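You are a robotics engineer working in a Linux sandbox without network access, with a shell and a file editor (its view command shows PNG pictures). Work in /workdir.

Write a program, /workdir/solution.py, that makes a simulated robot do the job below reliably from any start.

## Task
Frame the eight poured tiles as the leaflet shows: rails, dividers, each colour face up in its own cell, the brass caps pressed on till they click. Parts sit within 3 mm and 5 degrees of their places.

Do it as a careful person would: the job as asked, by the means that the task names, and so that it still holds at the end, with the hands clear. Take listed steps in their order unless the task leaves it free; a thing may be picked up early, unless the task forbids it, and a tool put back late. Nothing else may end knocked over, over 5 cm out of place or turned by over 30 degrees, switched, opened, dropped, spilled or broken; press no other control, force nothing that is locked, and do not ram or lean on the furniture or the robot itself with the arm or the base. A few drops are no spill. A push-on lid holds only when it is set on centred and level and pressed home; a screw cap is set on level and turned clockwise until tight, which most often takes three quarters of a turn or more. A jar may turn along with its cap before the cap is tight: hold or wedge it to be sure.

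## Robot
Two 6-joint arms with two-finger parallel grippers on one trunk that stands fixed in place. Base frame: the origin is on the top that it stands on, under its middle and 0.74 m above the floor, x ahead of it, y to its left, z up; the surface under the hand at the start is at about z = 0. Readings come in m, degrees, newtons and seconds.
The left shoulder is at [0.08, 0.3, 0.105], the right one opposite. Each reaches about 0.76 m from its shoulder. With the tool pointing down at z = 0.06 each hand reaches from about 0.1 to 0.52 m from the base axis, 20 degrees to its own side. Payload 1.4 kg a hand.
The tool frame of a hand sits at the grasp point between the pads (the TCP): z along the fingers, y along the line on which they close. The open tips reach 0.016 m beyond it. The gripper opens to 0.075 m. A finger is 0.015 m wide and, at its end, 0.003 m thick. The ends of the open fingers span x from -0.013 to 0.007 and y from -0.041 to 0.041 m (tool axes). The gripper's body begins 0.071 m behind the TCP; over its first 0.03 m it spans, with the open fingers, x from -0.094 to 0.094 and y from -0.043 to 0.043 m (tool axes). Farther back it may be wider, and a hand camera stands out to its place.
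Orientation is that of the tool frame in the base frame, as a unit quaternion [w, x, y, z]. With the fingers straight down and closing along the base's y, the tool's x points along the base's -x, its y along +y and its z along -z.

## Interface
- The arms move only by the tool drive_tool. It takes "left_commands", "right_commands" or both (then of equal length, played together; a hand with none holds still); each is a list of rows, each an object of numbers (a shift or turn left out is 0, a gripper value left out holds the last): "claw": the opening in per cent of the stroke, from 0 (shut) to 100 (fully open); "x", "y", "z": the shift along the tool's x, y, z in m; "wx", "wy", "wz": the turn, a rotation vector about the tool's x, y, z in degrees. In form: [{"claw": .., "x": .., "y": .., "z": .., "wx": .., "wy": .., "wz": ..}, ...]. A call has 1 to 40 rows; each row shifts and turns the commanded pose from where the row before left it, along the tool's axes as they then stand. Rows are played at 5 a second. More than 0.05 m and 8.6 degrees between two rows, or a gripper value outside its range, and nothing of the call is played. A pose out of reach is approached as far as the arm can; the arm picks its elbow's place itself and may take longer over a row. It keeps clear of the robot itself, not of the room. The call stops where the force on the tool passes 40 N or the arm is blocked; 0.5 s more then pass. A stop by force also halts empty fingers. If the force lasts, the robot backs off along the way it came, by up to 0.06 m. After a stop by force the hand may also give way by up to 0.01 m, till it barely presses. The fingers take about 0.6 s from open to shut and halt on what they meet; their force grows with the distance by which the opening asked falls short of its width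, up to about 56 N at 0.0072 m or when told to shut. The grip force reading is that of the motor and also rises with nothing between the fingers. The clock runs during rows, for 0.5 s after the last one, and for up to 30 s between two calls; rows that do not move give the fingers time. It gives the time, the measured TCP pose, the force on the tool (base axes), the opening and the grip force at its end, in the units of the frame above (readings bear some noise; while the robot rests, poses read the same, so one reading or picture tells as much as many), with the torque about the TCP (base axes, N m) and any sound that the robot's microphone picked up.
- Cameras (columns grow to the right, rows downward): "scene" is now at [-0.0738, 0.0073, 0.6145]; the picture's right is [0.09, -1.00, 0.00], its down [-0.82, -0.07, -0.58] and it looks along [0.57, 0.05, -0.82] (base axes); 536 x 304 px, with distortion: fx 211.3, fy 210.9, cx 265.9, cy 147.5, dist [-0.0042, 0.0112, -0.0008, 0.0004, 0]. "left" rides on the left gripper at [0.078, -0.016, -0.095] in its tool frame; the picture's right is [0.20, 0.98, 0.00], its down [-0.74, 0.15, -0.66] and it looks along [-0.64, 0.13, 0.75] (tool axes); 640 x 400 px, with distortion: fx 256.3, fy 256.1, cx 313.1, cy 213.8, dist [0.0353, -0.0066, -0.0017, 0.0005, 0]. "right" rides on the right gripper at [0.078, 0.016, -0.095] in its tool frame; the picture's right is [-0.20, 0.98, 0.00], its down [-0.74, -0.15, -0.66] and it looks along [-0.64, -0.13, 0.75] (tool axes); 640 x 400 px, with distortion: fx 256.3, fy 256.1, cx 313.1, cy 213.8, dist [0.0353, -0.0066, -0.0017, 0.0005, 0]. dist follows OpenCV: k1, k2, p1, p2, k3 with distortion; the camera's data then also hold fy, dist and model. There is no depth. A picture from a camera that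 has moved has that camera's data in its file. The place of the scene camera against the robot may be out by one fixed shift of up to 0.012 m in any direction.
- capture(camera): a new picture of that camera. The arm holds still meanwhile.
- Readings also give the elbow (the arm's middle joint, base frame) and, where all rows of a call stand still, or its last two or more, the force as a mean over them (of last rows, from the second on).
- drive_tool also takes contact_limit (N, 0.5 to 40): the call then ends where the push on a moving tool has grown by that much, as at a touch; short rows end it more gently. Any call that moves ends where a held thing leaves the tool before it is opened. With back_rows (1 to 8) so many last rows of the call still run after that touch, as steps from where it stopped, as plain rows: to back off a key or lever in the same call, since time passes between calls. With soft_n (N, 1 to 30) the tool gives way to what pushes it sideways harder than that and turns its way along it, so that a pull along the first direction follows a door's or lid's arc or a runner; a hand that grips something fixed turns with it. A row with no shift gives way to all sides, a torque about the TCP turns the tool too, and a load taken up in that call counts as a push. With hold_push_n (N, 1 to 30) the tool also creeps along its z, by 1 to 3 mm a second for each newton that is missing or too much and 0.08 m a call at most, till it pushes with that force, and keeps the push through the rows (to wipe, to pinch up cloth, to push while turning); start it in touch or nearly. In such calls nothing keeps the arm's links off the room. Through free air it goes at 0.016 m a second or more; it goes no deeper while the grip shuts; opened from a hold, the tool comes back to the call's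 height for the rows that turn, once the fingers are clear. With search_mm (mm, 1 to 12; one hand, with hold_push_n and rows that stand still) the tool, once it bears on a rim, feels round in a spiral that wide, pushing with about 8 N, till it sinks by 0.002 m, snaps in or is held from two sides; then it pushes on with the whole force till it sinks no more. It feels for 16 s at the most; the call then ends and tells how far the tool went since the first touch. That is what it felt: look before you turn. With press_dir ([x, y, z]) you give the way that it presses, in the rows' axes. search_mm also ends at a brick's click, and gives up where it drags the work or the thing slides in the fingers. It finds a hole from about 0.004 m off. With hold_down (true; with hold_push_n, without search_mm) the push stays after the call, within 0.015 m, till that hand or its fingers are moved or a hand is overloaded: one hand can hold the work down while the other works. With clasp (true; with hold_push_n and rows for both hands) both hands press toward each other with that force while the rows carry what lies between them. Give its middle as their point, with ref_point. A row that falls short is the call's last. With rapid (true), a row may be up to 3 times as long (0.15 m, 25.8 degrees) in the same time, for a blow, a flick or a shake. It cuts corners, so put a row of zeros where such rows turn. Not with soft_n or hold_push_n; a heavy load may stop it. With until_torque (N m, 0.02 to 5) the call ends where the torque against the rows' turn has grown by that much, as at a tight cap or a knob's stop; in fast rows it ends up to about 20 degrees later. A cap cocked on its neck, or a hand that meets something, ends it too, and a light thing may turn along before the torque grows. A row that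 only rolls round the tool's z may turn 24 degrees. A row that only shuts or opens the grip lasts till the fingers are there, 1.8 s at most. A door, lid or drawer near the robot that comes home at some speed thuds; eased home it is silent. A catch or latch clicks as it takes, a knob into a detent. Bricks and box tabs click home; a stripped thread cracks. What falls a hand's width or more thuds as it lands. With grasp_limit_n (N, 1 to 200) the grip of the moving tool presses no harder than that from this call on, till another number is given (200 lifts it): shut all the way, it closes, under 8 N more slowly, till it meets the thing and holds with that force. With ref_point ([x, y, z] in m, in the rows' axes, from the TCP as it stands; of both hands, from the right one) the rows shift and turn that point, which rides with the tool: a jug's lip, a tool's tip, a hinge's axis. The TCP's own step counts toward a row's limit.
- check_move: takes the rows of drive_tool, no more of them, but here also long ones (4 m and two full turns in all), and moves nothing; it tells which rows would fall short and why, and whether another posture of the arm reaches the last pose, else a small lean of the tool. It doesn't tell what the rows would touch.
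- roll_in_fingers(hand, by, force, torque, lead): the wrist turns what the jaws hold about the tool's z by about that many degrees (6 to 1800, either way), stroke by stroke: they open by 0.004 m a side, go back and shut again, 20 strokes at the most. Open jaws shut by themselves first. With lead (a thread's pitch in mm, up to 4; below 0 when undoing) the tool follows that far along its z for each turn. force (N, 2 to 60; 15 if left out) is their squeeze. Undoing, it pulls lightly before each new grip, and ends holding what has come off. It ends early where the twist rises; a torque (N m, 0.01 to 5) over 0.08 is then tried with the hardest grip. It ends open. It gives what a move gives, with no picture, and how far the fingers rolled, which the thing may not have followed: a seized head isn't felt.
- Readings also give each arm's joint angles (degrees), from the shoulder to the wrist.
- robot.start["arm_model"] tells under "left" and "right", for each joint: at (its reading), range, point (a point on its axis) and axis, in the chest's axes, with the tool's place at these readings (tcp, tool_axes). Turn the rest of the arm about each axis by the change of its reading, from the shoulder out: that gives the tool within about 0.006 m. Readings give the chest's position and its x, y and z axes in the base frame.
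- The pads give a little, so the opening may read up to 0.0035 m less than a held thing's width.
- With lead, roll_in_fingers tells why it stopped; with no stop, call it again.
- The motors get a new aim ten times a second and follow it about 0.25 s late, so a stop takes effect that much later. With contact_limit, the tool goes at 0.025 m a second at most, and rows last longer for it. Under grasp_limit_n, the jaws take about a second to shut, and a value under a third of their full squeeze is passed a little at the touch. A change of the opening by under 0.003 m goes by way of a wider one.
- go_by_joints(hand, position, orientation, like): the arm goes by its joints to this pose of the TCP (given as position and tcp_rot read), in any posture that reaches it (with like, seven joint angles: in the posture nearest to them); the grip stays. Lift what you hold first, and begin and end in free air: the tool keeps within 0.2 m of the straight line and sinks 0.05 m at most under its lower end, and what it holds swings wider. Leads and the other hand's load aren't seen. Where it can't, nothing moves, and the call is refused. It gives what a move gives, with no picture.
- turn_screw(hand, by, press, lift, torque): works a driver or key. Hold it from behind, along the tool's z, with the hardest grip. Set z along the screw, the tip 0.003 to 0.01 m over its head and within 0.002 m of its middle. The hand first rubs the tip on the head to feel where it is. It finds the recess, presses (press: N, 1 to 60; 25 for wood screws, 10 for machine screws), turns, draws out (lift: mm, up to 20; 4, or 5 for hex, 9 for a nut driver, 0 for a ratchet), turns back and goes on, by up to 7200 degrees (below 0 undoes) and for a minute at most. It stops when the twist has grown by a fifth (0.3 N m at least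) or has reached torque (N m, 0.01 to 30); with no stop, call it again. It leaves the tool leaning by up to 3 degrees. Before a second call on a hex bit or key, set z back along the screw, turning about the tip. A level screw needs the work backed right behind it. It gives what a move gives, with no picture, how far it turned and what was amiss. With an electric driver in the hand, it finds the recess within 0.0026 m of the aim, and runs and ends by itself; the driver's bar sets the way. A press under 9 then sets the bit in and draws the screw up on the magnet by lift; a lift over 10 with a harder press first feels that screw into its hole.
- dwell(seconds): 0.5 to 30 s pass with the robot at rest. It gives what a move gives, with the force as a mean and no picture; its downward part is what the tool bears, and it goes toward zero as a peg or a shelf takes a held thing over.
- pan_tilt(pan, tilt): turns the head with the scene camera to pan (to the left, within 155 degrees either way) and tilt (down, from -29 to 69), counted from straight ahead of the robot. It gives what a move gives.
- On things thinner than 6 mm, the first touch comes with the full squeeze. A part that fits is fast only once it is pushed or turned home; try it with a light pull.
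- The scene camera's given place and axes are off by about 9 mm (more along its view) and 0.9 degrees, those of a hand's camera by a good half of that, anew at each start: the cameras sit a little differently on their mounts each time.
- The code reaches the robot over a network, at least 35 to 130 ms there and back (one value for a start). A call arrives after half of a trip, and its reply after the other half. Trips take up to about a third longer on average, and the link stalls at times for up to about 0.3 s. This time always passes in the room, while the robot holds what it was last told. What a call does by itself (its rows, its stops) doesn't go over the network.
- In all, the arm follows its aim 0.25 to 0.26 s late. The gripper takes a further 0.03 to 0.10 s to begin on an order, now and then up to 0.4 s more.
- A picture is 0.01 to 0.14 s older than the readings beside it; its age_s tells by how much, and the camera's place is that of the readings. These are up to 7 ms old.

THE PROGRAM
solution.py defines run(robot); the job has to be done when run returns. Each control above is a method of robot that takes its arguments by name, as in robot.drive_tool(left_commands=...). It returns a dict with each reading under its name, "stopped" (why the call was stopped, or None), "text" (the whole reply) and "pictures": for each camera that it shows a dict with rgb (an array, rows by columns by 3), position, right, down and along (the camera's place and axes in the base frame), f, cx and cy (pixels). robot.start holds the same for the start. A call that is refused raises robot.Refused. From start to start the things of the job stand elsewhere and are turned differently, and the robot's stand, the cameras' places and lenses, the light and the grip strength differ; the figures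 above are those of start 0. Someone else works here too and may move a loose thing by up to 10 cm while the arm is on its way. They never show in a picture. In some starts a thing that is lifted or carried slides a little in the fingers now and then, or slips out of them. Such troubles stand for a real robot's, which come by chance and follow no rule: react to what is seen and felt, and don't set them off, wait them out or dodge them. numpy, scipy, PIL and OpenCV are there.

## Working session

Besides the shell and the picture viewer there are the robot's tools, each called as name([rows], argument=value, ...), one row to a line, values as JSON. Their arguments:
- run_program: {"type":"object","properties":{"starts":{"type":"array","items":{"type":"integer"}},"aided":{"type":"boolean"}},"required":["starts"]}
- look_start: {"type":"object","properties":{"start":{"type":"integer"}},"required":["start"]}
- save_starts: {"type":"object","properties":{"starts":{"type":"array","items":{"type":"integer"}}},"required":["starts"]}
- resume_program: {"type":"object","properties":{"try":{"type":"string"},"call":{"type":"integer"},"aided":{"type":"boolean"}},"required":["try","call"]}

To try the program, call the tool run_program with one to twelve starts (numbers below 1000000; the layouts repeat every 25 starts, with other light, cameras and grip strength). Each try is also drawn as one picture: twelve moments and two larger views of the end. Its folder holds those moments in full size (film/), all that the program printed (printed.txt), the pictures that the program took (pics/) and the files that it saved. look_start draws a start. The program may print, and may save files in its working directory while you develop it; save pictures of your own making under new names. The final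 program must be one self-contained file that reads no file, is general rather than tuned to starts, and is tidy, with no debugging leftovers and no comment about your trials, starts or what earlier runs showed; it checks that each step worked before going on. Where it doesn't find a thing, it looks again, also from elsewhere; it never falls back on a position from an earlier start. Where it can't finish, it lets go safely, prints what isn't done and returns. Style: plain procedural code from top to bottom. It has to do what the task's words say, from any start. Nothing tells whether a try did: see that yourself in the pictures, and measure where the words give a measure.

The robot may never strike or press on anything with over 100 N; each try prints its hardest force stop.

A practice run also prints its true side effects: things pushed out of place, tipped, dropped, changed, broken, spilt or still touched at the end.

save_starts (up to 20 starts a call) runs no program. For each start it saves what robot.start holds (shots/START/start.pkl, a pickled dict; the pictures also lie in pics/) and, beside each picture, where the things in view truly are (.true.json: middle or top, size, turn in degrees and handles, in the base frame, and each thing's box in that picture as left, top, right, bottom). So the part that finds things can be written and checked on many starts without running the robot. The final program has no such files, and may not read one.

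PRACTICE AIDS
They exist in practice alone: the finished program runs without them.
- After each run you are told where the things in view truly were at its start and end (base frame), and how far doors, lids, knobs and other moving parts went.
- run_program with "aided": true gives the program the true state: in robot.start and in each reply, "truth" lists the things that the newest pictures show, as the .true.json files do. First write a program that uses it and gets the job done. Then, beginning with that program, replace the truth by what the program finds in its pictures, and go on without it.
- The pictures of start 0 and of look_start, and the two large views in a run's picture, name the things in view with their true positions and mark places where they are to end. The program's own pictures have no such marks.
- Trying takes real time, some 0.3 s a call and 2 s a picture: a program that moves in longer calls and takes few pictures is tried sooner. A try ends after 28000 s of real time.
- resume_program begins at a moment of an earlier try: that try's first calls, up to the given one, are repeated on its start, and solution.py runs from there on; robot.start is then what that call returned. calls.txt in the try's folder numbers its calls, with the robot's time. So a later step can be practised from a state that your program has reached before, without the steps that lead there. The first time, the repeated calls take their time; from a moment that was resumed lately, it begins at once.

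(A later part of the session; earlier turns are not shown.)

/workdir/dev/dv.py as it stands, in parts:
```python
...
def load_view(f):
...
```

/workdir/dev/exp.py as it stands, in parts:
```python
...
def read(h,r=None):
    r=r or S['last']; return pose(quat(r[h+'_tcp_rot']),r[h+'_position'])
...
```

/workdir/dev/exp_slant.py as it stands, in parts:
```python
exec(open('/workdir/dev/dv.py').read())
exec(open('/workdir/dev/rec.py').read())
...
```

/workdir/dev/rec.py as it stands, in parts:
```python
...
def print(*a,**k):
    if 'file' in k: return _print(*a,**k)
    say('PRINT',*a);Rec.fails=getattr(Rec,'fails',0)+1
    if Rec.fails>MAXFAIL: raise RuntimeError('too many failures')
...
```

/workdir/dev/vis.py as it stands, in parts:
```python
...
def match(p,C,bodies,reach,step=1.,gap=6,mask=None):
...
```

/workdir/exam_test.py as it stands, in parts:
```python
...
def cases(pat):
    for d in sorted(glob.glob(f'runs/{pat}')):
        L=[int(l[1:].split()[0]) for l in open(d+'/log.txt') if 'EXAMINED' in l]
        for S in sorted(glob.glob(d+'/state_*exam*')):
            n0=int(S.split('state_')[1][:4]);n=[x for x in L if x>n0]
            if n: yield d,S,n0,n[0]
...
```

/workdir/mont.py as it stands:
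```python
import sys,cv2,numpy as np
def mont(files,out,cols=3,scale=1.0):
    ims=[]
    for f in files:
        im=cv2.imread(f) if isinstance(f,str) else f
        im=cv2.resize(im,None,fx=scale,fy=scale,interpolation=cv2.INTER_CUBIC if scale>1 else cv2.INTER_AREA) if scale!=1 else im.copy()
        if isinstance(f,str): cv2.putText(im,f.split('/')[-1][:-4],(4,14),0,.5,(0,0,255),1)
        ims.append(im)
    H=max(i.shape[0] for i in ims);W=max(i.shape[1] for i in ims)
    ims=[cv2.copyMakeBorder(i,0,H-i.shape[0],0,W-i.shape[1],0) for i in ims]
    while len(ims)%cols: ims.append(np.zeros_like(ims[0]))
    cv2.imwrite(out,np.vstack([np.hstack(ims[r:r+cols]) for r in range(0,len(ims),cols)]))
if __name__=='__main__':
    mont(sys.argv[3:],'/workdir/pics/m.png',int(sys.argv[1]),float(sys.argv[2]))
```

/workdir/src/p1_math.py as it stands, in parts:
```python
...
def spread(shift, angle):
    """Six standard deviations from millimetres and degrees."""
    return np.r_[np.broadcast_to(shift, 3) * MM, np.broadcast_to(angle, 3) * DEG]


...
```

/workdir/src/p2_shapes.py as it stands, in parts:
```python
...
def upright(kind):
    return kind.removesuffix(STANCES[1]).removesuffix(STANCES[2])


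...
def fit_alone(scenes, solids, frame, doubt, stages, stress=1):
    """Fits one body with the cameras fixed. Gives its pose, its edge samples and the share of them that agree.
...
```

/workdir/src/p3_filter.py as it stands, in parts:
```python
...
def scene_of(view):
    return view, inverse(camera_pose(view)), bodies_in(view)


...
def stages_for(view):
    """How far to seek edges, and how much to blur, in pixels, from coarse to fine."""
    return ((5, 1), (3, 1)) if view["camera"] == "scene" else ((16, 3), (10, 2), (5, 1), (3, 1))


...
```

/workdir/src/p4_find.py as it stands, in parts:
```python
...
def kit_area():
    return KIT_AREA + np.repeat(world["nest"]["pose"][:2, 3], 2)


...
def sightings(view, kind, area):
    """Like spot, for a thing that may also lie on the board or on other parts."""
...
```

View /workdir/pics/m.png

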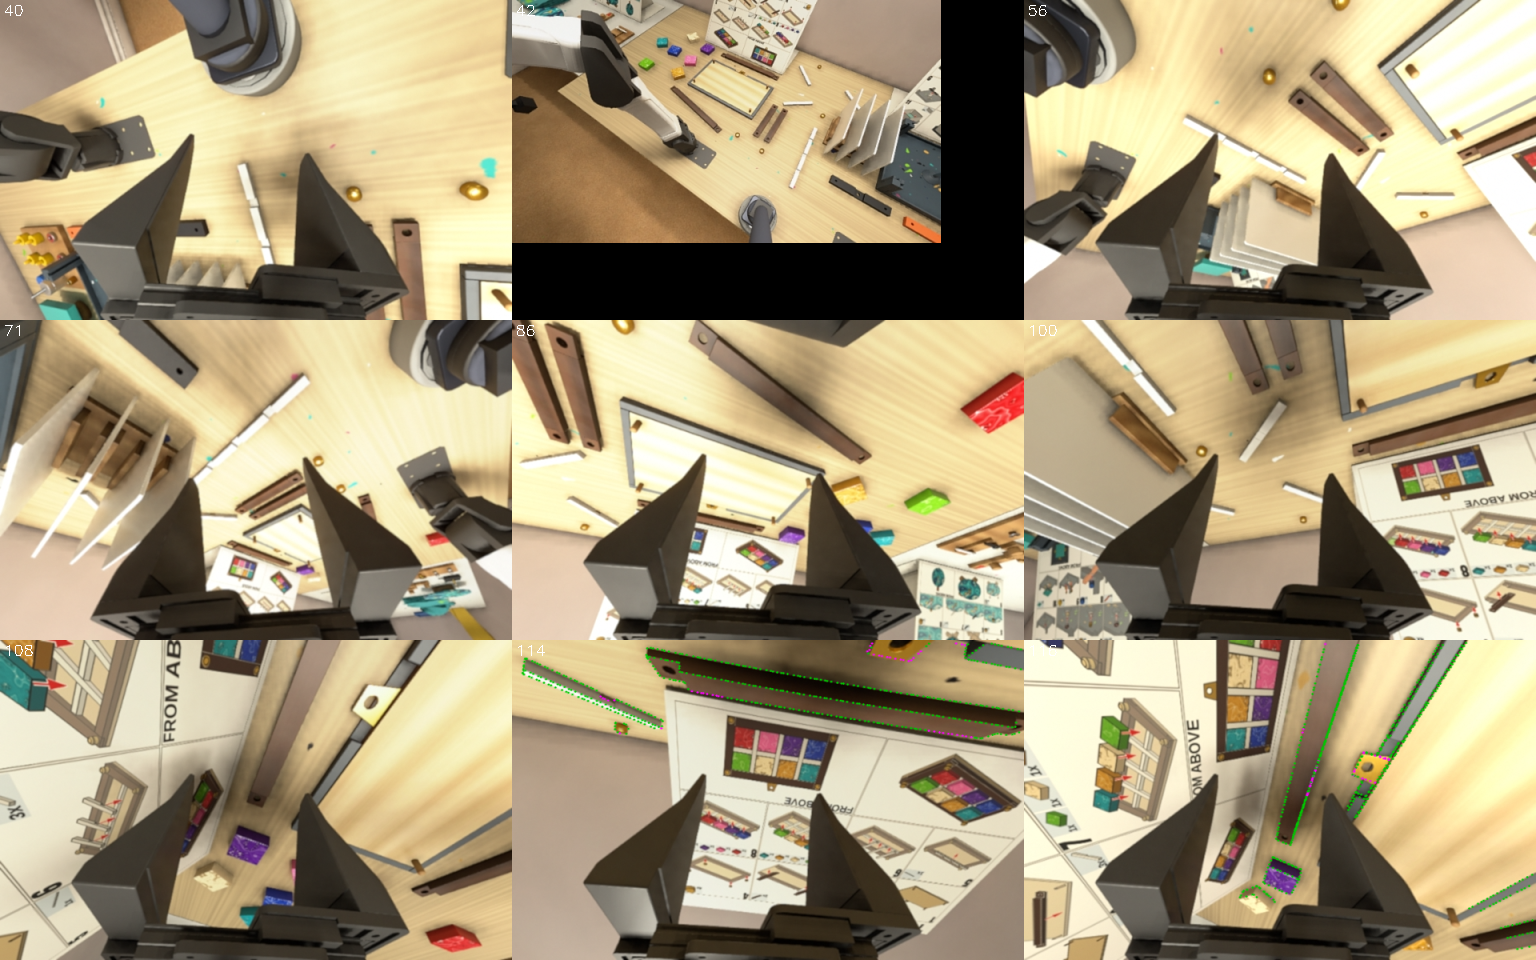

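```bash
cd /workdir; export OPENBLAS_NUM_THREADS=1; cat > sight_test.py <<'E'
exec(open('dev/dv.py').read())
import re
out=[]
for r in sorted(glob.glob('runs/02[3-8]_start*'))[int(sys.argv[1])::2]:
    L=open(r+'/log.txt').read().splitlines();cur=None
    for l in L:
        m=re.match(r'\[(\d+) \d+s\] (.*)',l)
        if not m: continue
        n,s=int(m[1]),m[2]
        if s.startswith('SEARCH'): cur=dict(n=n,views=[],skip=0)
        elif cur and s.startswith('study'): cur['views'].append(n)
        elif cur and s.startswith('EXAMINED'):
            ex=sorted(int(f.split('state_')[1][:4]) for f in glob.glob(r+'/state_*exam*'));e=max(x for x in ex if x<n)
            cur['views']=[v for v in cur['views'] if v<=e]
            if s.startswith('EXAMINED True'):
                k=s[14:s.index('[')].strip();P=np.array(s[s.index('[')+1:s.index(']')].split(),float)*MM
                for v in cur['views'][:6]:
                    try: view=load_view(f'{r}/view_{v:04d}.pkl')
                    except Exception as x: continue
                    if 'clear' not in view: continue
                    for kind in (upright(k),upright(k)+STANCES[1]):
                        for sc,f in sorted(sightings(view,kind,kit_area()),key=lambda e:-e[0])[:4]:
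                            if sc>.25:
                                F,c,sh=fit_alone([scene_of(view)],SHAPES[kind],f,np.diag(spread((8,8,.1),(.1,.1,6))**2),stages_for(view))
                                out.append((r[5:],cur['n'],v,view['camera'],k,kind,sc,c,sh,np.linalg.norm((f[:3,3]-P)[:2])))
                cur=None
pickle.dump(out,open(f'sight{sys.argv[1]}.pkl','wb'))
E
timeout 560 python3 sight_test.py 0 & timeout 560 python3 sight_test.py 1; wait; python3 - <<'E'
import pickle,numpy as np,collections
O=pickle.load(open('/workdir/sight0.pkl','rb'))+pickle.load(open('/workdir/sight1.pkl','rb'))
for name,sel in (('bar',lambda k:'rail' in k or 'divider' in k),('cap',lambda k:'cap' in k),('tile',lambda k:not('rail' in k or 'divider' in k or 'cap' in k))):
    T=collections.defaultdict(list);F=[]
    for o in O:
        if sel(o[4]):
            if o[9]<.03: T[o[:3]].append((round(o[6]+o[8],2),round(o[6],2),round(o[8],2)))
            elif o[9]>.07: F.append(o[6]+o[8])
    t=sorted(max(v) for v in T.values());print(name,len(t),'true low',[tuple(map(float,x)) for x in t[:12]]);print('  false',len(F),np.percentile(F,[25,50,75,90,100]) if F else '')
E
```

```text
Traceback (most recent call last):
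  File "/workdir/sight_test.py", line 13, in <module>
    ex=sorted(int(f.split('state_')[1][:4]) for f in glob.glob(r+'/state_*exam*'));e=max(x for x in ex if x<n)
                                                                                     ~~~^^^^^^^^^^^^^^^^^^^^^^
ValueError: max() iterable argument is empty
Traceback (most recent call last):
  File "<stdin>", line 2, in <module>
FileNotFoundError: [Errno 2] No such file or directory: '/workdir/sight0.pkl'
```

```bash
cd /workdir; ls; wc -l src/*.py; cat src/p1_math.py src/p2_shapes.py
```

```text
__pycache__
a.txt
b.txt
build.py
cal1.py
cal2.py
cal3.py
cal4.py
cal5.py
cal6.py
cal7.py
crop.py
dev
exam_show.py
exam_show2.py
exam_test.py
exam_views.py
find_test.py
fix_test.py
flip_test.py
lay.py
leaf_fit.py
lg.sh
mont.py
pics
plan_test.py
runs
shots
show.py
sight1.pkl
sight_test.py
slant_test.py
solution.py
src
start0
t.py
t2.py
t3.py
t4.py
t5.py
t6.py
   200 src/p1_math.py
   314 src/p2_shapes.py
   318 src/p3_filter.py
   270 src/p4_find.py
   247 src/p5_move.py
   211 src/p6_survey.py
   234 src/p7_plan.py
   338 src/p8_skills.py
   119 src/p9_run.py
  2251 total
"""Frames eight poured tiles with a two-armed robot.

One Kalman filter holds the poses of all parts and the errors of both arms. Every picture corrects it by
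fitting the edges of the known shapes. Parts are picked and set in the leaflet's order, and each step is
checked in a picture. Lengths are in metres unless they are multiplied by MM.
"""
import itertools

import cv2
import numpy as np
from scipy.spatial import ConvexHull
from scipy.spatial.transform import Rotation

MM = 0.001
DEG = np.pi / 180
HANDS = ("left", "right")
X, Y, Z = np.eye(3)
DOWN = np.diag([-1.0, 1.0, -1.0])


class Failed(Exception):
    """A step did not work."""


# ---------------------------------------------------------------- poses (all take stacks as well)

def skew(v):
    return np.cross(np.eye(3), np.asarray(v, float)[..., None, :])


def turn(vector):
    """Rotation matrix of a rotation vector."""
    k = skew(vector)
    angle = np.linalg.norm(vector, axis=-1)[..., None, None]
    return np.eye(3) + np.sinc(angle / np.pi) * k + 0.5 * np.sinc(angle / (2 * np.pi)) ** 2 * k @ k


def turn_vector(matrix):
    return Rotation.from_matrix(matrix.reshape(-1, 3, 3)).as_rotvec().reshape(matrix.shape[:-1])


def pose(place=(0, 0, 0), axes=np.eye(3)):
    result = np.zeros(np.broadcast_shapes(np.shape(place)[:-1], axes.shape[:-2]) + (4, 4))
    result[..., :3, :3], result[..., :3, 3], result[..., 3, 3] = axes, place, 1
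    return result


def flat_pose(x, y, z, yaw):
    return pose((x, y, z), turn(Z * yaw))


def yaw_of(frame):
    return np.arctan2(frame[..., 1, 0], frame[..., 0, 0])


def inverse(frame):
    axes = np.swapaxes(frame[..., :3, :3], -1, -2)
    return pose(-(axes @ frame[..., :3, 3:])[..., 0], axes)


def apply(frame, points):
    return points @ np.swapaxes(frame[..., :3, :3], -1, -2) + frame[..., None, :3, 3]


def shifted(frame, shift):
    return pose(shift) @ frame


def step(six):
    """Pose of a small shift and rotation vector."""
    return pose(six[..., :3], turn(six[..., 3:]))


def gap(start, goal):
    """Shift and rotation vector from one pose to another, in the outer frame's axes."""
    spin = turn_vector(goal[..., :3, :3] @ np.swapaxes(start[..., :3, :3], -1, -2))
    return np.concatenate([goal[..., :3, 3] - start[..., :3, 3], spin], -1)


def moved(frame, six):
    return pose(frame[..., :3, 3] + six[..., :3], turn(six[..., 3:]) @ frame[..., :3, :3])


def carry_over(frame):
    """Matrix that takes a small step in a frame to the same step in the outer frame."""
    axes = frame[:3, :3]
    return np.block([[axes, skew(frame[:3, 3]) @ axes], [np.zeros((3, 3)), axes]])


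def squared_up(axes):
    return Rotation.from_matrix(np.array(axes, float)).as_matrix()


def ramp(value, low, high):
    return np.clip((value - low) / (high - low), 0, 1)


def spread(shift, angle):
    """Six standard deviations from millimetres and degrees."""
    return np.r_[np.broadcast_to(shift, 3) * MM, np.broadcast_to(angle, 3) * DEG]


def is_near(one, other, shift, angle):
    """Whether two poses are within so many millimetres and degrees along each axis."""
    return (np.abs(gap(one, other)) < spread(shift, angle)).all(-1)


# ---------------------------------------------------------------- arms

JOINTS = [0, 1, 3, 4, 5, 6]
LINK_MASSES = np.array([0.1, 1.4, 1.0, 0.45, 0.4, 0.7])
# An arm that is stretched farther reads its own friction as a large force.
LEAST_ELBOW = 30 * DEG
# An arm's errors: joint offsets, sag of four joints, the base, the tool, and a rest that varies with place.
REST_SPREAD = spread((0.8, 0.8, 1.0), 0.15)
ERROR_SPREAD = np.r_[[2.5 * DEG] * 6, [0.3 * DEG] * 4, spread((12, 12, 8), 1.0), spread(4, 1.0), REST_SPREAD]


def make_arm(start, hand):
    model = start["arm_model"][hand]
    chest = np.array(start["chest position"])
    axes = np.array(model["axis"])[JOINTS]
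    return {
        "hand": hand,
        "at": np.radians(model["at"])[JOINTS],
        "range": np.radians(model["range"])[JOINTS],
        "points": np.array(model["point"])[JOINTS] + chest,
        "axes": axes / np.linalg.norm(axes, axis=1, keepdims=True),
        "tool": pose(model["tcp"] + chest, squared_up(np.transpose(model["tool_axes"]))),
        "errors": np.zeros(len(ERROR_SPREAD)),
        "awkward": [],
    }


def chain(arm, joints):
    """The tool's pose as read, and each joint's point and axis."""
    turns = turn(arm["axes"] * (joints - arm["at"])[..., None])
    links = pose(arm["points"] - (turns @ arm["points"][..., None])[..., 0], turns)
    for i in range(1, 6):
        links[..., i, :, :] = links[..., i - 1, :, :] @ links[..., i, :, :]
    points = (links[..., :3, :3] @ arm["points"][..., None])[..., 0] + links[..., :3, 3]
    return links[..., 5, :, :] @ arm["tool"], points, (links[..., :3, :3] @ arm["axes"][..., None])[..., 0]


def jacobian(tool, points, axes):
    return np.swapaxes(np.concatenate([np.cross(axes, tool[..., None, :3, 3] - points), axes], -1), -1, -2)


def gravity_torques(tool, points, axes):
    middles = (points[..., 1:4, :] + points[..., 2:5, :]) / 2
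    centres = np.concatenate([points[..., 1:2, :], middles, points[..., 5:, :],
                              apply(tool, np.array([[-0.043, 0, -0.09]]))], -2)
    moments = np.cumsum((centres * LINK_MASSES[:, None])[..., ::-1, :], -2)[..., ::-1, :]
    levers = moments - points * np.cumsum(LINK_MASSES[::-1])[::-1, None]
    return (np.cross(levers, -9.81 * Z) * axes).sum(-1)


def true_chain(arm, joints):
    """Like chain, but the tool is where the estimated errors put it."""
    errors = arm["errors"]
    bent = joints + errors[:6]
    bent[..., 1:5] += errors[6:10] * gravity_torques(*chain(arm, joints))[..., 1:5]
    tool, points, axes = chain(arm, bent)
    base = step(errors[10:16])
    return moved(base @ tool @ step(errors[16:22]), errors[22:]), apply(base, points), axes @ base[:3, :3].T


def error_effects(arm, joints):
    """Step of the tool, in its own axes, for each of the arm's errors."""
    tool, points, axes = true_chain(arm, joints)
    local = carry_over(pose(axes=tool[:3, :3].T))
    swing = local @ jacobian(tool, points, axes)
    sag = (swing * gravity_torques(tool, points, axes))[:, 1:5]
    return np.hstack([swing, sag, carry_over(inverse(tool)), np.eye(6), local])


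def first_guess(arm, goal):
    wrist = apply(goal, np.array([[-0.043, 0, -0.131]]))[..., 0, :] - arm["points"][0]
    bearing = np.arctan2(wrist[..., 1], wrist[..., 0])
    roll = (bearing - np.arctan2(-goal[..., 0, 1], goal[..., 1, 1]) + np.pi) % (2 * np.pi) - np.pi
    joints = np.zeros(bearing.shape + (6,)) + (0, 0.6, 1.2, 1.0, np.pi / 2, 0)
    joints[..., 0], joints[..., 5] = bearing * np.sign(arm["axes"][0, 2]), -roll
    return joints


def solve(arm, goal, guess=None, model=true_chain):
    """Joint angles for a tool pose, and the angle that is left to the nearest limit (below 0: no way)."""
    joints = first_guess(arm, goal) if guess is None else np.zeros(goal.shape[:-2] + (6,)) + guess
    weights = np.array([1, 1, 1, 0.2, 0.2, 0.2])
    for _ in range(12):
        state = model(arm, joints)
        miss = gap(state[0], goal) * weights
        if np.abs(miss).max() < 2e-5:
            break
        slope = np.swapaxes(jacobian(*state), -1, -2) * weights
        change = np.linalg.solve(slope @ np.swapaxes(slope, -1, -2) + 1e-5 * np.eye(6), slope @ miss[..., None])
        joints = joints + change[..., 0] / np.maximum(1, 2 * np.abs(change).max(-2))
    room = np.minimum(joints - arm["range"][:, 0], arm["range"][:, 1] - joints).min(-1)
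    room = np.minimum(room, (joints[..., 2] - LEAST_ELBOW) / 3)
    return joints, np.where(np.abs(miss).max(-1) < 5e-4, room, -1.0)


# ---------------------------------------------------------------- shapes (in millimetres)

# Colours as they look once the picture is scaled so that the table has its own colour.
TABLE = np.array([205.0, 180.0, 135.0])
COLOURS = {
    "grey": (120, 122, 121), "wood": (240, 220, 155), "peg": (190, 130, 72), "brown": (108, 82, 62),
    "white": (250, 250, 238), "brass": (190, 140, 30), "bore": (85, 55, 10), "black": (45, 42, 38),
    "teal": (47, 170, 174), "gold": (238, 175, 62), "cream": (252, 242, 195), "green": (136, 212, 47),
    "blue": (70, 90, 182), "purple": (108, 58, 145), "pink": (255, 130, 178), "red": (212, 56, 53),
}
SIDE_LIGHT = np.array([0.55, 0.49, 0.42])
TILES = ("teal", "gold", "cream", "green", "blue", "purple", "pink", "red")
SIZES = {"nest": (182, 310, 11.4), "board": (160, 288, 8), "long rail": (288, 22, 12), "short rail": (160, 22, 12),
         "cap": (16, 16, 13), "long divider": (243, 12, 10), "short divider": (115, 12, 10)}
SIZES.update({colour: (50, 50, 20) for colour in TILES})
HALF = {kind: np.array(size) * MM / 2 for kind, size in SIZES.items()}
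PARTS = list(SIZES)[2:]
HALF.update(peg=np.array([4, 4, 10]) * MM, rack=np.array([107, 80, 69]) * MM)
# A part that has tumbled counts as a kind of its own, with a level frame: its name with one of these endings.
STANCES = ("", " on its side", " upside down")
BOARD_TOP = 13 * MM
TILE_BEVEL = 0.8
# Pixels by which light and blur may make a whole body look fatter or thinner.
GROWTH = 0.6


def solid(corners, colour, side_light=SIDE_LIGHT):
    """A convex solid with its faces, their colours, and sample points along its edges."""
    corners = np.array(corners, float) * MM
    planes = ConvexHull(corners).equations
    planes = planes[np.unique(np.round(planes, 5) + 0.0, axis=0, return_index=True)[1]]
    lies_on = np.abs(corners @ planes[:, :3].T + planes[:, 3]) < 1e-7
    edges = []
    for i, j in itertools.combinations(range(len(corners)), 2):
        faces = planes[lies_on[i] & lies_on[j], :3]
        if len(faces) >= 2:
            span = corners[j] - corners[i]
            count = max(1, round(np.linalg.norm(span) / (1.5 * MM)))
            edges += [np.r_[corners[i] + span * (k + 0.5) / count, span / count, faces[0], faces[1]]
                      for k in range(count)]
    colours = np.where(planes[:, 2:3] > 0.5, 1.0, side_light) * COLOURS[colour]
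    return {"corners": corners, "planes": planes, "edges": np.array(edges), "colour": colour, "colours": colours}


def block(colour, xs, ys, zs, side_light=SIDE_LIGHT):
    return solid(list(itertools.product(xs, ys, zs)), colour, side_light)


def turned(colour, x, y, rings):
    angles = np.arange(12) * np.pi / 6
    return solid([(x + 1.02 * r * np.cos(a), y + 1.02 * r * np.sin(a), z) for r, z in rings for a in angles], colour)


def finger(side, pad, shift=0.0):
    """The solids of one finger, from its tip up, grown by pad."""
    rings = [[(x, side * (y + shift), z) for x in (7 + pad, back - pad) for y in (inner - pad, outer + pad)]
             for z, back, inner, outer in ((16 + pad, -5.5, 0.4, 3.1), (-10.2, -27.5, 1, 7.6),
                                           (-46.1, -61.9, 3.9, 22.5), (-62.6, -98.5, 5.4, 51))]
    return [solid(lower + upper, "black") for lower, upper in zip(rings, rings[1:])]


def upright(kind):
    return kind.removesuffix(STANCES[1]).removesuffix(STANCES[2])


def is_bar(kind):
    return upright(kind).endswith(("rail", "divider"))


def tipped(kind, angle):
    """The turn by which a part goes from one stance toward the next."""
    return turn((X if is_bar(kind) else Y) * angle * DEG)


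def stance_turn(kind):
    """The pose of the upright part in the frame of a stance."""
    return pose(axes=tipped(kind, 90 * STANCES.index(kind.removeprefix(upright(kind)))))


def make_shapes():
    rounded = [np.multiply(signs, np.array([25, 25, 10]) - TILE_BEVEL * (1 - axis))
               for signs in itertools.product((-1, 1), repeat=3) for axis in (X, Y, Z)]
    shapes = {colour: [solid(rounded, colour)] for colour in TILES}
    walls = [((-90.9, -80.7), (-155.1, 155.1)), ((80.7, 90.9), (30, 155.1)), ((80.7, 90.9), (-155.1, -30)),
             ((-80.7, 80.7), (144.7, 155.1)), ((-80.7, 80.7), (-155.1, -144.7))]
    shapes["nest"] = [block("grey", xs, ys, (-5.7, 5.7)) for xs, ys in walls]
    shapes["nest"] += [block("black", (-80.7, 80.7), (-144.7, 144.7), (-5.7, -0.7)),
                       block("grey", (80.7, 90.9), (-30, 30), (-5.7, -0.7))]
    shapes["board"] = [block("wood", (-80, 80), (-144, 144), (-4, 4), 0.45 * SIDE_LIGHT),
                       block("brass", (80, 103), (-12, 12), (-4, -2))]
    shapes["board"] += [turned("peg", x, y, ((3.9, 4), (3.9, 22.5), (3, 24))) for x in (-69, 69) for y in (-133, 133)]
    shapes["long rail"] = [block("brown", (-144, 144), (-11, 11), (-6, 0)),
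                           block("brown", (-121.5, 121.5), (-11, 11), (0, 6))]
    shapes["short rail"] = [block("brown", (-57.5, 57.5), (-11, 11), (-6, 0)),
                            block("brown", (-80, 80), (-11, 11), (0, 6))]
    shapes["long divider"] = [block("white", (-121.5, 121.5), (-6, 6), (-5, 0))]
    shapes["long divider"] += [block("white", (x - 25.5, x + 25.5), (-6, 6), (0, 5)) for x in (-96, -32, 32, 96)]
    shapes["short divider"] = [block("white", (-57.5, 57.5), (-6, 6), (0, 5))]
    shapes["short divider"] += [block("white", (x - 25.5, x + 25.5), (-6, 6), (-5, 0)) for x in (-32, 32)]
    shapes["cap"] = [turned("brass", 0, 0, ((8, -6.5), (8, 2.5), (6, 5.3), (2.5, 6.5))),
                     turned("bore", 0, 0, ((4.3, -6.55), (4.3, -6.45)))]
    shapes["leaflet"] = [solid([(x + 0.577 * z, y, z) for x in (0, 3) for y in (-210, 210) for z in (3, 263)], "white", 0.85)]
    shapes["rack"] = [block("peg", (-60, 60), (-78, 78), (-69, -61))]
    for y in (-60, -20, 20, 60):
        shapes["rack"] += [block("white", (-105, 105), (y - 2, y + 2), (-61, 69), 0.62),
                           block("peg", (-50, 50), (y - 10, y + 10), (-61, -31))]
    for kind in [part + stance for part in PARTS for stance in STANCES[1:]]:
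        shapes[kind] = [solid(apply(stance_turn(kind), part["corners"]) / MM, part["colour"])
                        for part in shapes[upright(kind)]]
        HALF[kind] = np.abs(stance_turn(kind)[:3, :3] @ HALF[upright(kind)])
    return shapes


SHAPES = make_shapes()
FINGER_MASKS = {side: finger(side, 0.8) for side in (-1, 1)}
PALM_MASK = [block("black", (-95, 9), (-90, 90), (-100, -64.5))]


# ---------------------------------------------------------------- pictures

def to_pixels(view, rays):
    k1, k2, p1, p2, k3 = view["dist"]
    x, y = rays[..., 0], rays[..., 1]
    square = np.minimum(x * x + y * y, 4)
    scale = 1 + square * (k1 + square * (k2 + square * k3))
    return np.stack([view["f"] * (x * scale + 2 * p1 * x * y + p2 * (square + 2 * x * x)) + view["cx"],
                     view["fy"] * (y * scale + p1 * (square + 2 * y * y) + 2 * p2 * x * y) + view["cy"]], -1)


def to_rays(view, pixels):
    lens = np.array([[view["f"], 0, view["cx"]], [0, view["fy"], view["cy"]], [0, 0, 1]])
    return cv2.undistortPoints(np.array(pixels, float).reshape(-1, 1, 2), lens, np.array(view["dist"])).reshape(-1, 2)


def project(view, points):
    """Pixels of points in the camera's frame; those behind it land far outside the picture."""
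    depth = points[..., 2:]
    return np.where(depth > 0.01, to_pixels(view, points[..., :2] / np.maximum(depth, 0.01)), -1e4)


def sample(image, pixels, outside=cv2.BORDER_CONSTANT):
    pixels = pixels.astype(np.float32)
    return cv2.remap(image, pixels[..., 0], pixels[..., 1], cv2.INTER_LINEAR, borderMode=outside)


def cast(rays, bodies):
    """Depth, colour and body number along camera rays.

    A body is (solids, pose in the camera, use). Its use is true if its edges are to be matched, False if it is
    only background, and None if it masks the picture.
    """
    rays = np.c_[rays, np.ones(len(rays))].astype(np.float32)
    depth, colour, owner = np.full(len(rays), 9.0), np.tile(TABLE, (len(rays), 1)), np.full(len(rays), -1)
    for number, (solids, frame, _) in enumerate(bodies):
        for part in solids:
            corners = apply(frame, part["corners"])
            if corners[:, 2].min() > 0.01:
                flat = corners[:, :2] / corners[:, 2:]
                (left, top), (right, bottom) = flat.min(0), flat.max(0)
                near = np.flatnonzero((rays[:, 0] > left) & (rays[:, 0] < right)
                                      & (rays[:, 1] > top) & (rays[:, 1] < bottom))
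            else:
                near = np.arange(len(rays) * (corners[:, 2].max() > 0.01))
            normals = part["planes"][:, :3] @ frame[:3, :3].T
            heights = part["planes"][:, 3] - normals @ frame[:3, 3]
            front = heights > 0
            if not len(near) or not front.any():
                continue
            nearness = (normals / -heights[:, None]).astype(np.float32) @ rays[near].T
            face, entry = nearness[front].argmin(0), nearness[front].min(0)
            hit = entry > np.maximum(nearness[~front].max(0), 1 / depth[near])
            depth[near[hit]], owner[near[hit]] = 1 / entry[hit], number
            colour[near[hit]] = part["colours"][front][face[hit]]
    return depth, colour, owner


def edge_samples(view, bodies, spacing):
    """Visible points on the bodies' edges: place in the camera's frame, normal in the picture, body number."""
    height, width = view["image"].shape[:2]
    found = [np.zeros((0, 6))]
    for number, (solids, frame, use) in enumerate(bodies):
        if not use:
            continue
        edges = np.vstack([part["edges"] for part in solids])
        points, spans = apply(frame, edges[:, :3]), edges[:, 3:6] @ frame[:3, :3].T
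        eye = inverse(frame)[:3, 3] - edges[:, :3]
        first, second = (eye * edges[:, 6:9]).sum(1) > 0, (eye * edges[:, 9:]).sum(1) > 0
        depth = np.maximum(points[:, 2:], 0.01)
        along = (spans[:, :2] - points[:, :2] / depth * spans[:, 2:]) / depth
        length = np.linalg.norm(along, axis=1) + 1e-12
        pixels = project(view, points)
        keep = (first != second) | first & ((edges[:, 6:9] * edges[:, 9:]).sum(1) < 0.75)
        keep &= (points[:, 2] > 0.03) & (pixels > 3).all(1) & (pixels < (width - 4, height - 4)).all(1)
        keep &= np.arange(len(edges)) * 0.618034 % 1 < length * view["f"] / spacing
        found.append(np.c_[points, -along[:, 1] / length, along[:, 0] / length, np.full(len(edges), number)][keep])
    found = np.vstack(found)
    return found[cast(found[:, :2] / found[:, 2:3], bodies)[0] > found[:, 2] - 0.4 * MM]


def match_edges(view, bodies, reach, scale):
    """Edge samples (with the way out of their body), how many pixels off each is found, and how alike it looks.

    The hand's shadow changes colours, so close to it a lone edge may also match any sharp edge, as second best.
    """
    samples = edge_samples(view, bodies, (3 if view["camera"] == "scene" else 5) * scale)
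    rays, normals = samples[:, :2] / samples[:, 2:3], samples[:, 3:5] * scale / view["f"]
    half, span = 5, int(np.ceil(reach / scale)) + 1
    across = np.arange(-half, half)[:, None] + 0.5
    _, colours, owners = cast((rays[:, None] + across * normals[:, None]).reshape(-1, 2), bodies)
    steps = np.diff(colours.reshape(-1, 2 * half, 3), axis=1)
    masks, owners = np.array([use is None for _, _, use in bodies] + [False]), owners.reshape(-1, 2 * half)
    samples = np.c_[samples, (owners[:, [0, -1]] == samples[:, 5:]) @ (1, -1)]
    heights = np.linalg.norm(steps, axis=2)
    lone = ((heights[:, 1:-1] > 20).sum(1) == 1) & (samples[:, 2] < 0.2)
    keep = (heights[:, half - 1] > 20) & ~masks[owners].any(1)
    if not keep.any():
        return samples[keep], np.zeros(0), np.zeros(0)
    samples, rays, normals = samples[keep], rays[keep], normals[keep]
    taps = np.arange(1 - half, half)
    blur = np.exp(-0.5 * ((taps[:, None] - taps) / 1.1) ** 2) / (1.1 * 2.5066)
    wanted, plain, window = blur @ steps[keep], blur[half - 1], np.exp(-0.5 * (taps / 3) ** 2)

    image = view["image"] if scale == 1 else cv2.GaussianBlur(view["image"], (0, 0), 0.6 * scale)
    lines = rays[:, None] + (np.arange(-half - span, half + span)[:, None] + 0.5) * normals[:, None]
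    sideways = (normals[:, ::-1] * (-1.2, 1.2))[:, None]
    profile = sum(sample(image, to_pixels(view, lines + k * sideways), cv2.BORDER_REPLICATE) for k in (-1, 0, 1)) / 3
    seen = np.lib.stride_tricks.sliding_window_view(np.diff(profile, axis=1), len(taps), axis=1)
    seen_power = np.einsum("nsci,i->ns", seen * seen, window) + 1e-3
    wanted_power, plain_power = np.einsum("nic,i->n", wanted * wanted, window)[:, None], plain ** 2 @ window
    cross, sharp = np.einsum("nsci,nic->ns", seen, wanted * window[:, None]), np.linalg.norm(seen @ (plain * window), axis=2)
    likeness = np.hstack([
        cross / (2 * np.sqrt(seen_power * wanted_power)) + cross / (seen_power + wanted_power),
        0.75 * sharp / np.sqrt(seen_power * plain_power) * ramp(sharp / plain_power, 6, 22) * lone[keep, None]])
    cross, offsets = np.hstack([cross, sharp]), np.tile(np.arange(-span, span + 1), 2)
    peaks = (cross >= np.roll(cross, 1, 1)) & (cross >= np.roll(cross, -1, 1)) & (np.abs(offsets) < span)
    likeness = np.where(peaks, likeness, -1)
    best, rows = (likeness - 0.15 * (offsets / span) ** 2).argmax(1), np.arange(len(samples))
    before, peak, after = cross[rows, best - 1], cross[rows, best], cross[rows, best + 1]
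    fraction = np.clip(0.5 * (before - after) / np.minimum(before - 2 * peak + after, -1e-6), -0.5, 0.5)
    return samples, (offsets[best] + fraction) * scale, likeness[rows, best]


def edge_slopes(view, samples, frame):
    """Pixels that each sample moves for a small step of its body in the body's own axes."""
    rays = samples[:, :2] / samples[:, 2:3]
    slopes = np.c_[samples[:, 3:5], -(samples[:, 3:5] * rays).sum(1)] * view["f"] / samples[:, 2:3] @ frame[:3, :3]
    return np.c_[slopes, np.cross(apply(inverse(frame), samples[:, :3]), slopes)]


def weigh(samples, slopes, likeness, misses, scale):
    """Weighted slopes for a fit that lets each body grow or shrink a little."""
    weights = np.clip((likeness - 0.35) / 0.4, 0, 1) / (1.5 * scale * (1 + misses ** 2)) ** 2
    growth = (samples[:, 5] == np.unique(samples[:, 5])[:, None]) * samples[:, 6]
    weighted = slopes.T * weights
    return weighted - weighted @ growth.T / (growth ** 2 @ weights + GROWTH ** -2) @ (growth * weights)


def given_pose(picture):
    return pose(picture["position"], squared_up(np.transpose([picture["right"], picture["down"], picture["along"]])))


def tolerances(view, samples):
    """Pixels by which each edge sample may be off and still agree."""
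    return 1 + 0.4 * MM * view["f"] / samples[:, 2]


def is_crosswise(slopes):
    """Which edge samples tell where a body lies along its length."""
    return np.abs(slopes[:, 0]) > 0.4 * np.linalg.norm(slopes[:, :3], axis=1)


def fit_alone(scenes, solids, frame, doubt, stages, stress=1):
    """Fits one body with the cameras fixed. Gives its pose, its edge samples and the share of them that agree.

    A scene is a view, the pose in its camera of the space that the body is in, and the other bodies in the view.
    Crosswise edges count stress times.
    """
    firmness, offset = np.linalg.inv(doubt), np.zeros(6)
    for reach, scale in stages:
        matches = []
        for view, outer, others in scenes:
            own = outer @ frame @ step(offset)
            bodies = [(solids, own, True)] + [(shape, place, use and False) for shape, place, use in others]
            samples, misses, likeness = match_edges(view, bodies, reach, scale)
            matches.append((samples, misses, likeness, edge_slopes(view, samples, own), tolerances(view, samples)))
        samples, misses, likeness, slopes, sizes = map(np.concatenate, zip(*matches))
        change = np.zeros(6)
        for width in np.geomspace(reach, 0.5 * scale + 0.1 * reach, 8):
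            weighted = weigh(samples, slopes, likeness, (misses - slopes @ change) / (width * sizes), scale)
            change = np.linalg.solve(weighted @ slopes + firmness, weighted @ misses - firmness @ offset)
        offset = offset + change
    agree = (likeness > 0.45) & (np.abs(misses - slopes @ change) < sizes)
    counts = np.where(is_crosswise(slopes), stress, 1)
    return frame @ step(offset), counts.sum(), counts @ agree / max(counts.sum(), 1)


def find_mount(view, nominal, opening):
    """The camera's pose in the tool's frame, from the outline of the open fingers; None if they are not seen."""
    tips = [part for side in (-1, 1) for part in finger(side, 0, opening / MM / 2)[:2]]
    outline = np.zeros(view["image"].shape[:2], np.uint8)
    for part in tips:
        pixels = project(view, apply(inverse(nominal), part["corners"]))
        cv2.fillConvexPoly(outline, cv2.convexHull(pixels.astype(np.int32)), 1)
    dark = (view["image"].max(2) < 85) & (np.ptp(view["image"], axis=2) < 30)
    overlap = cv2.matchTemplate(dark[110:290, 130:500].astype(np.float32) - 0.5,
                                outline[150:250, 170:460].astype(np.float32) - 0.5, cv2.TM_CCORR)
    row, column = np.unravel_index(overlap.argmax(), overlap.shape)
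    tool = shifted(inverse(nominal), np.array([column - 40, row - 40, 0]) * 0.12 / view["f"])
    for stages in (((16, 2), (10, 2)), ((6, 1), (3, 1), (2, 1))):
        palm = PALM_MASK, tool @ pose(Z * 0.0195), None
        tool, count, share = fit_alone([(view, np.eye(4), [palm])], tips, tool, np.diag(spread(8, 0.3) ** 2), stages)
    return inverse(tool) if count > 30 and share > 0.7 else None
```

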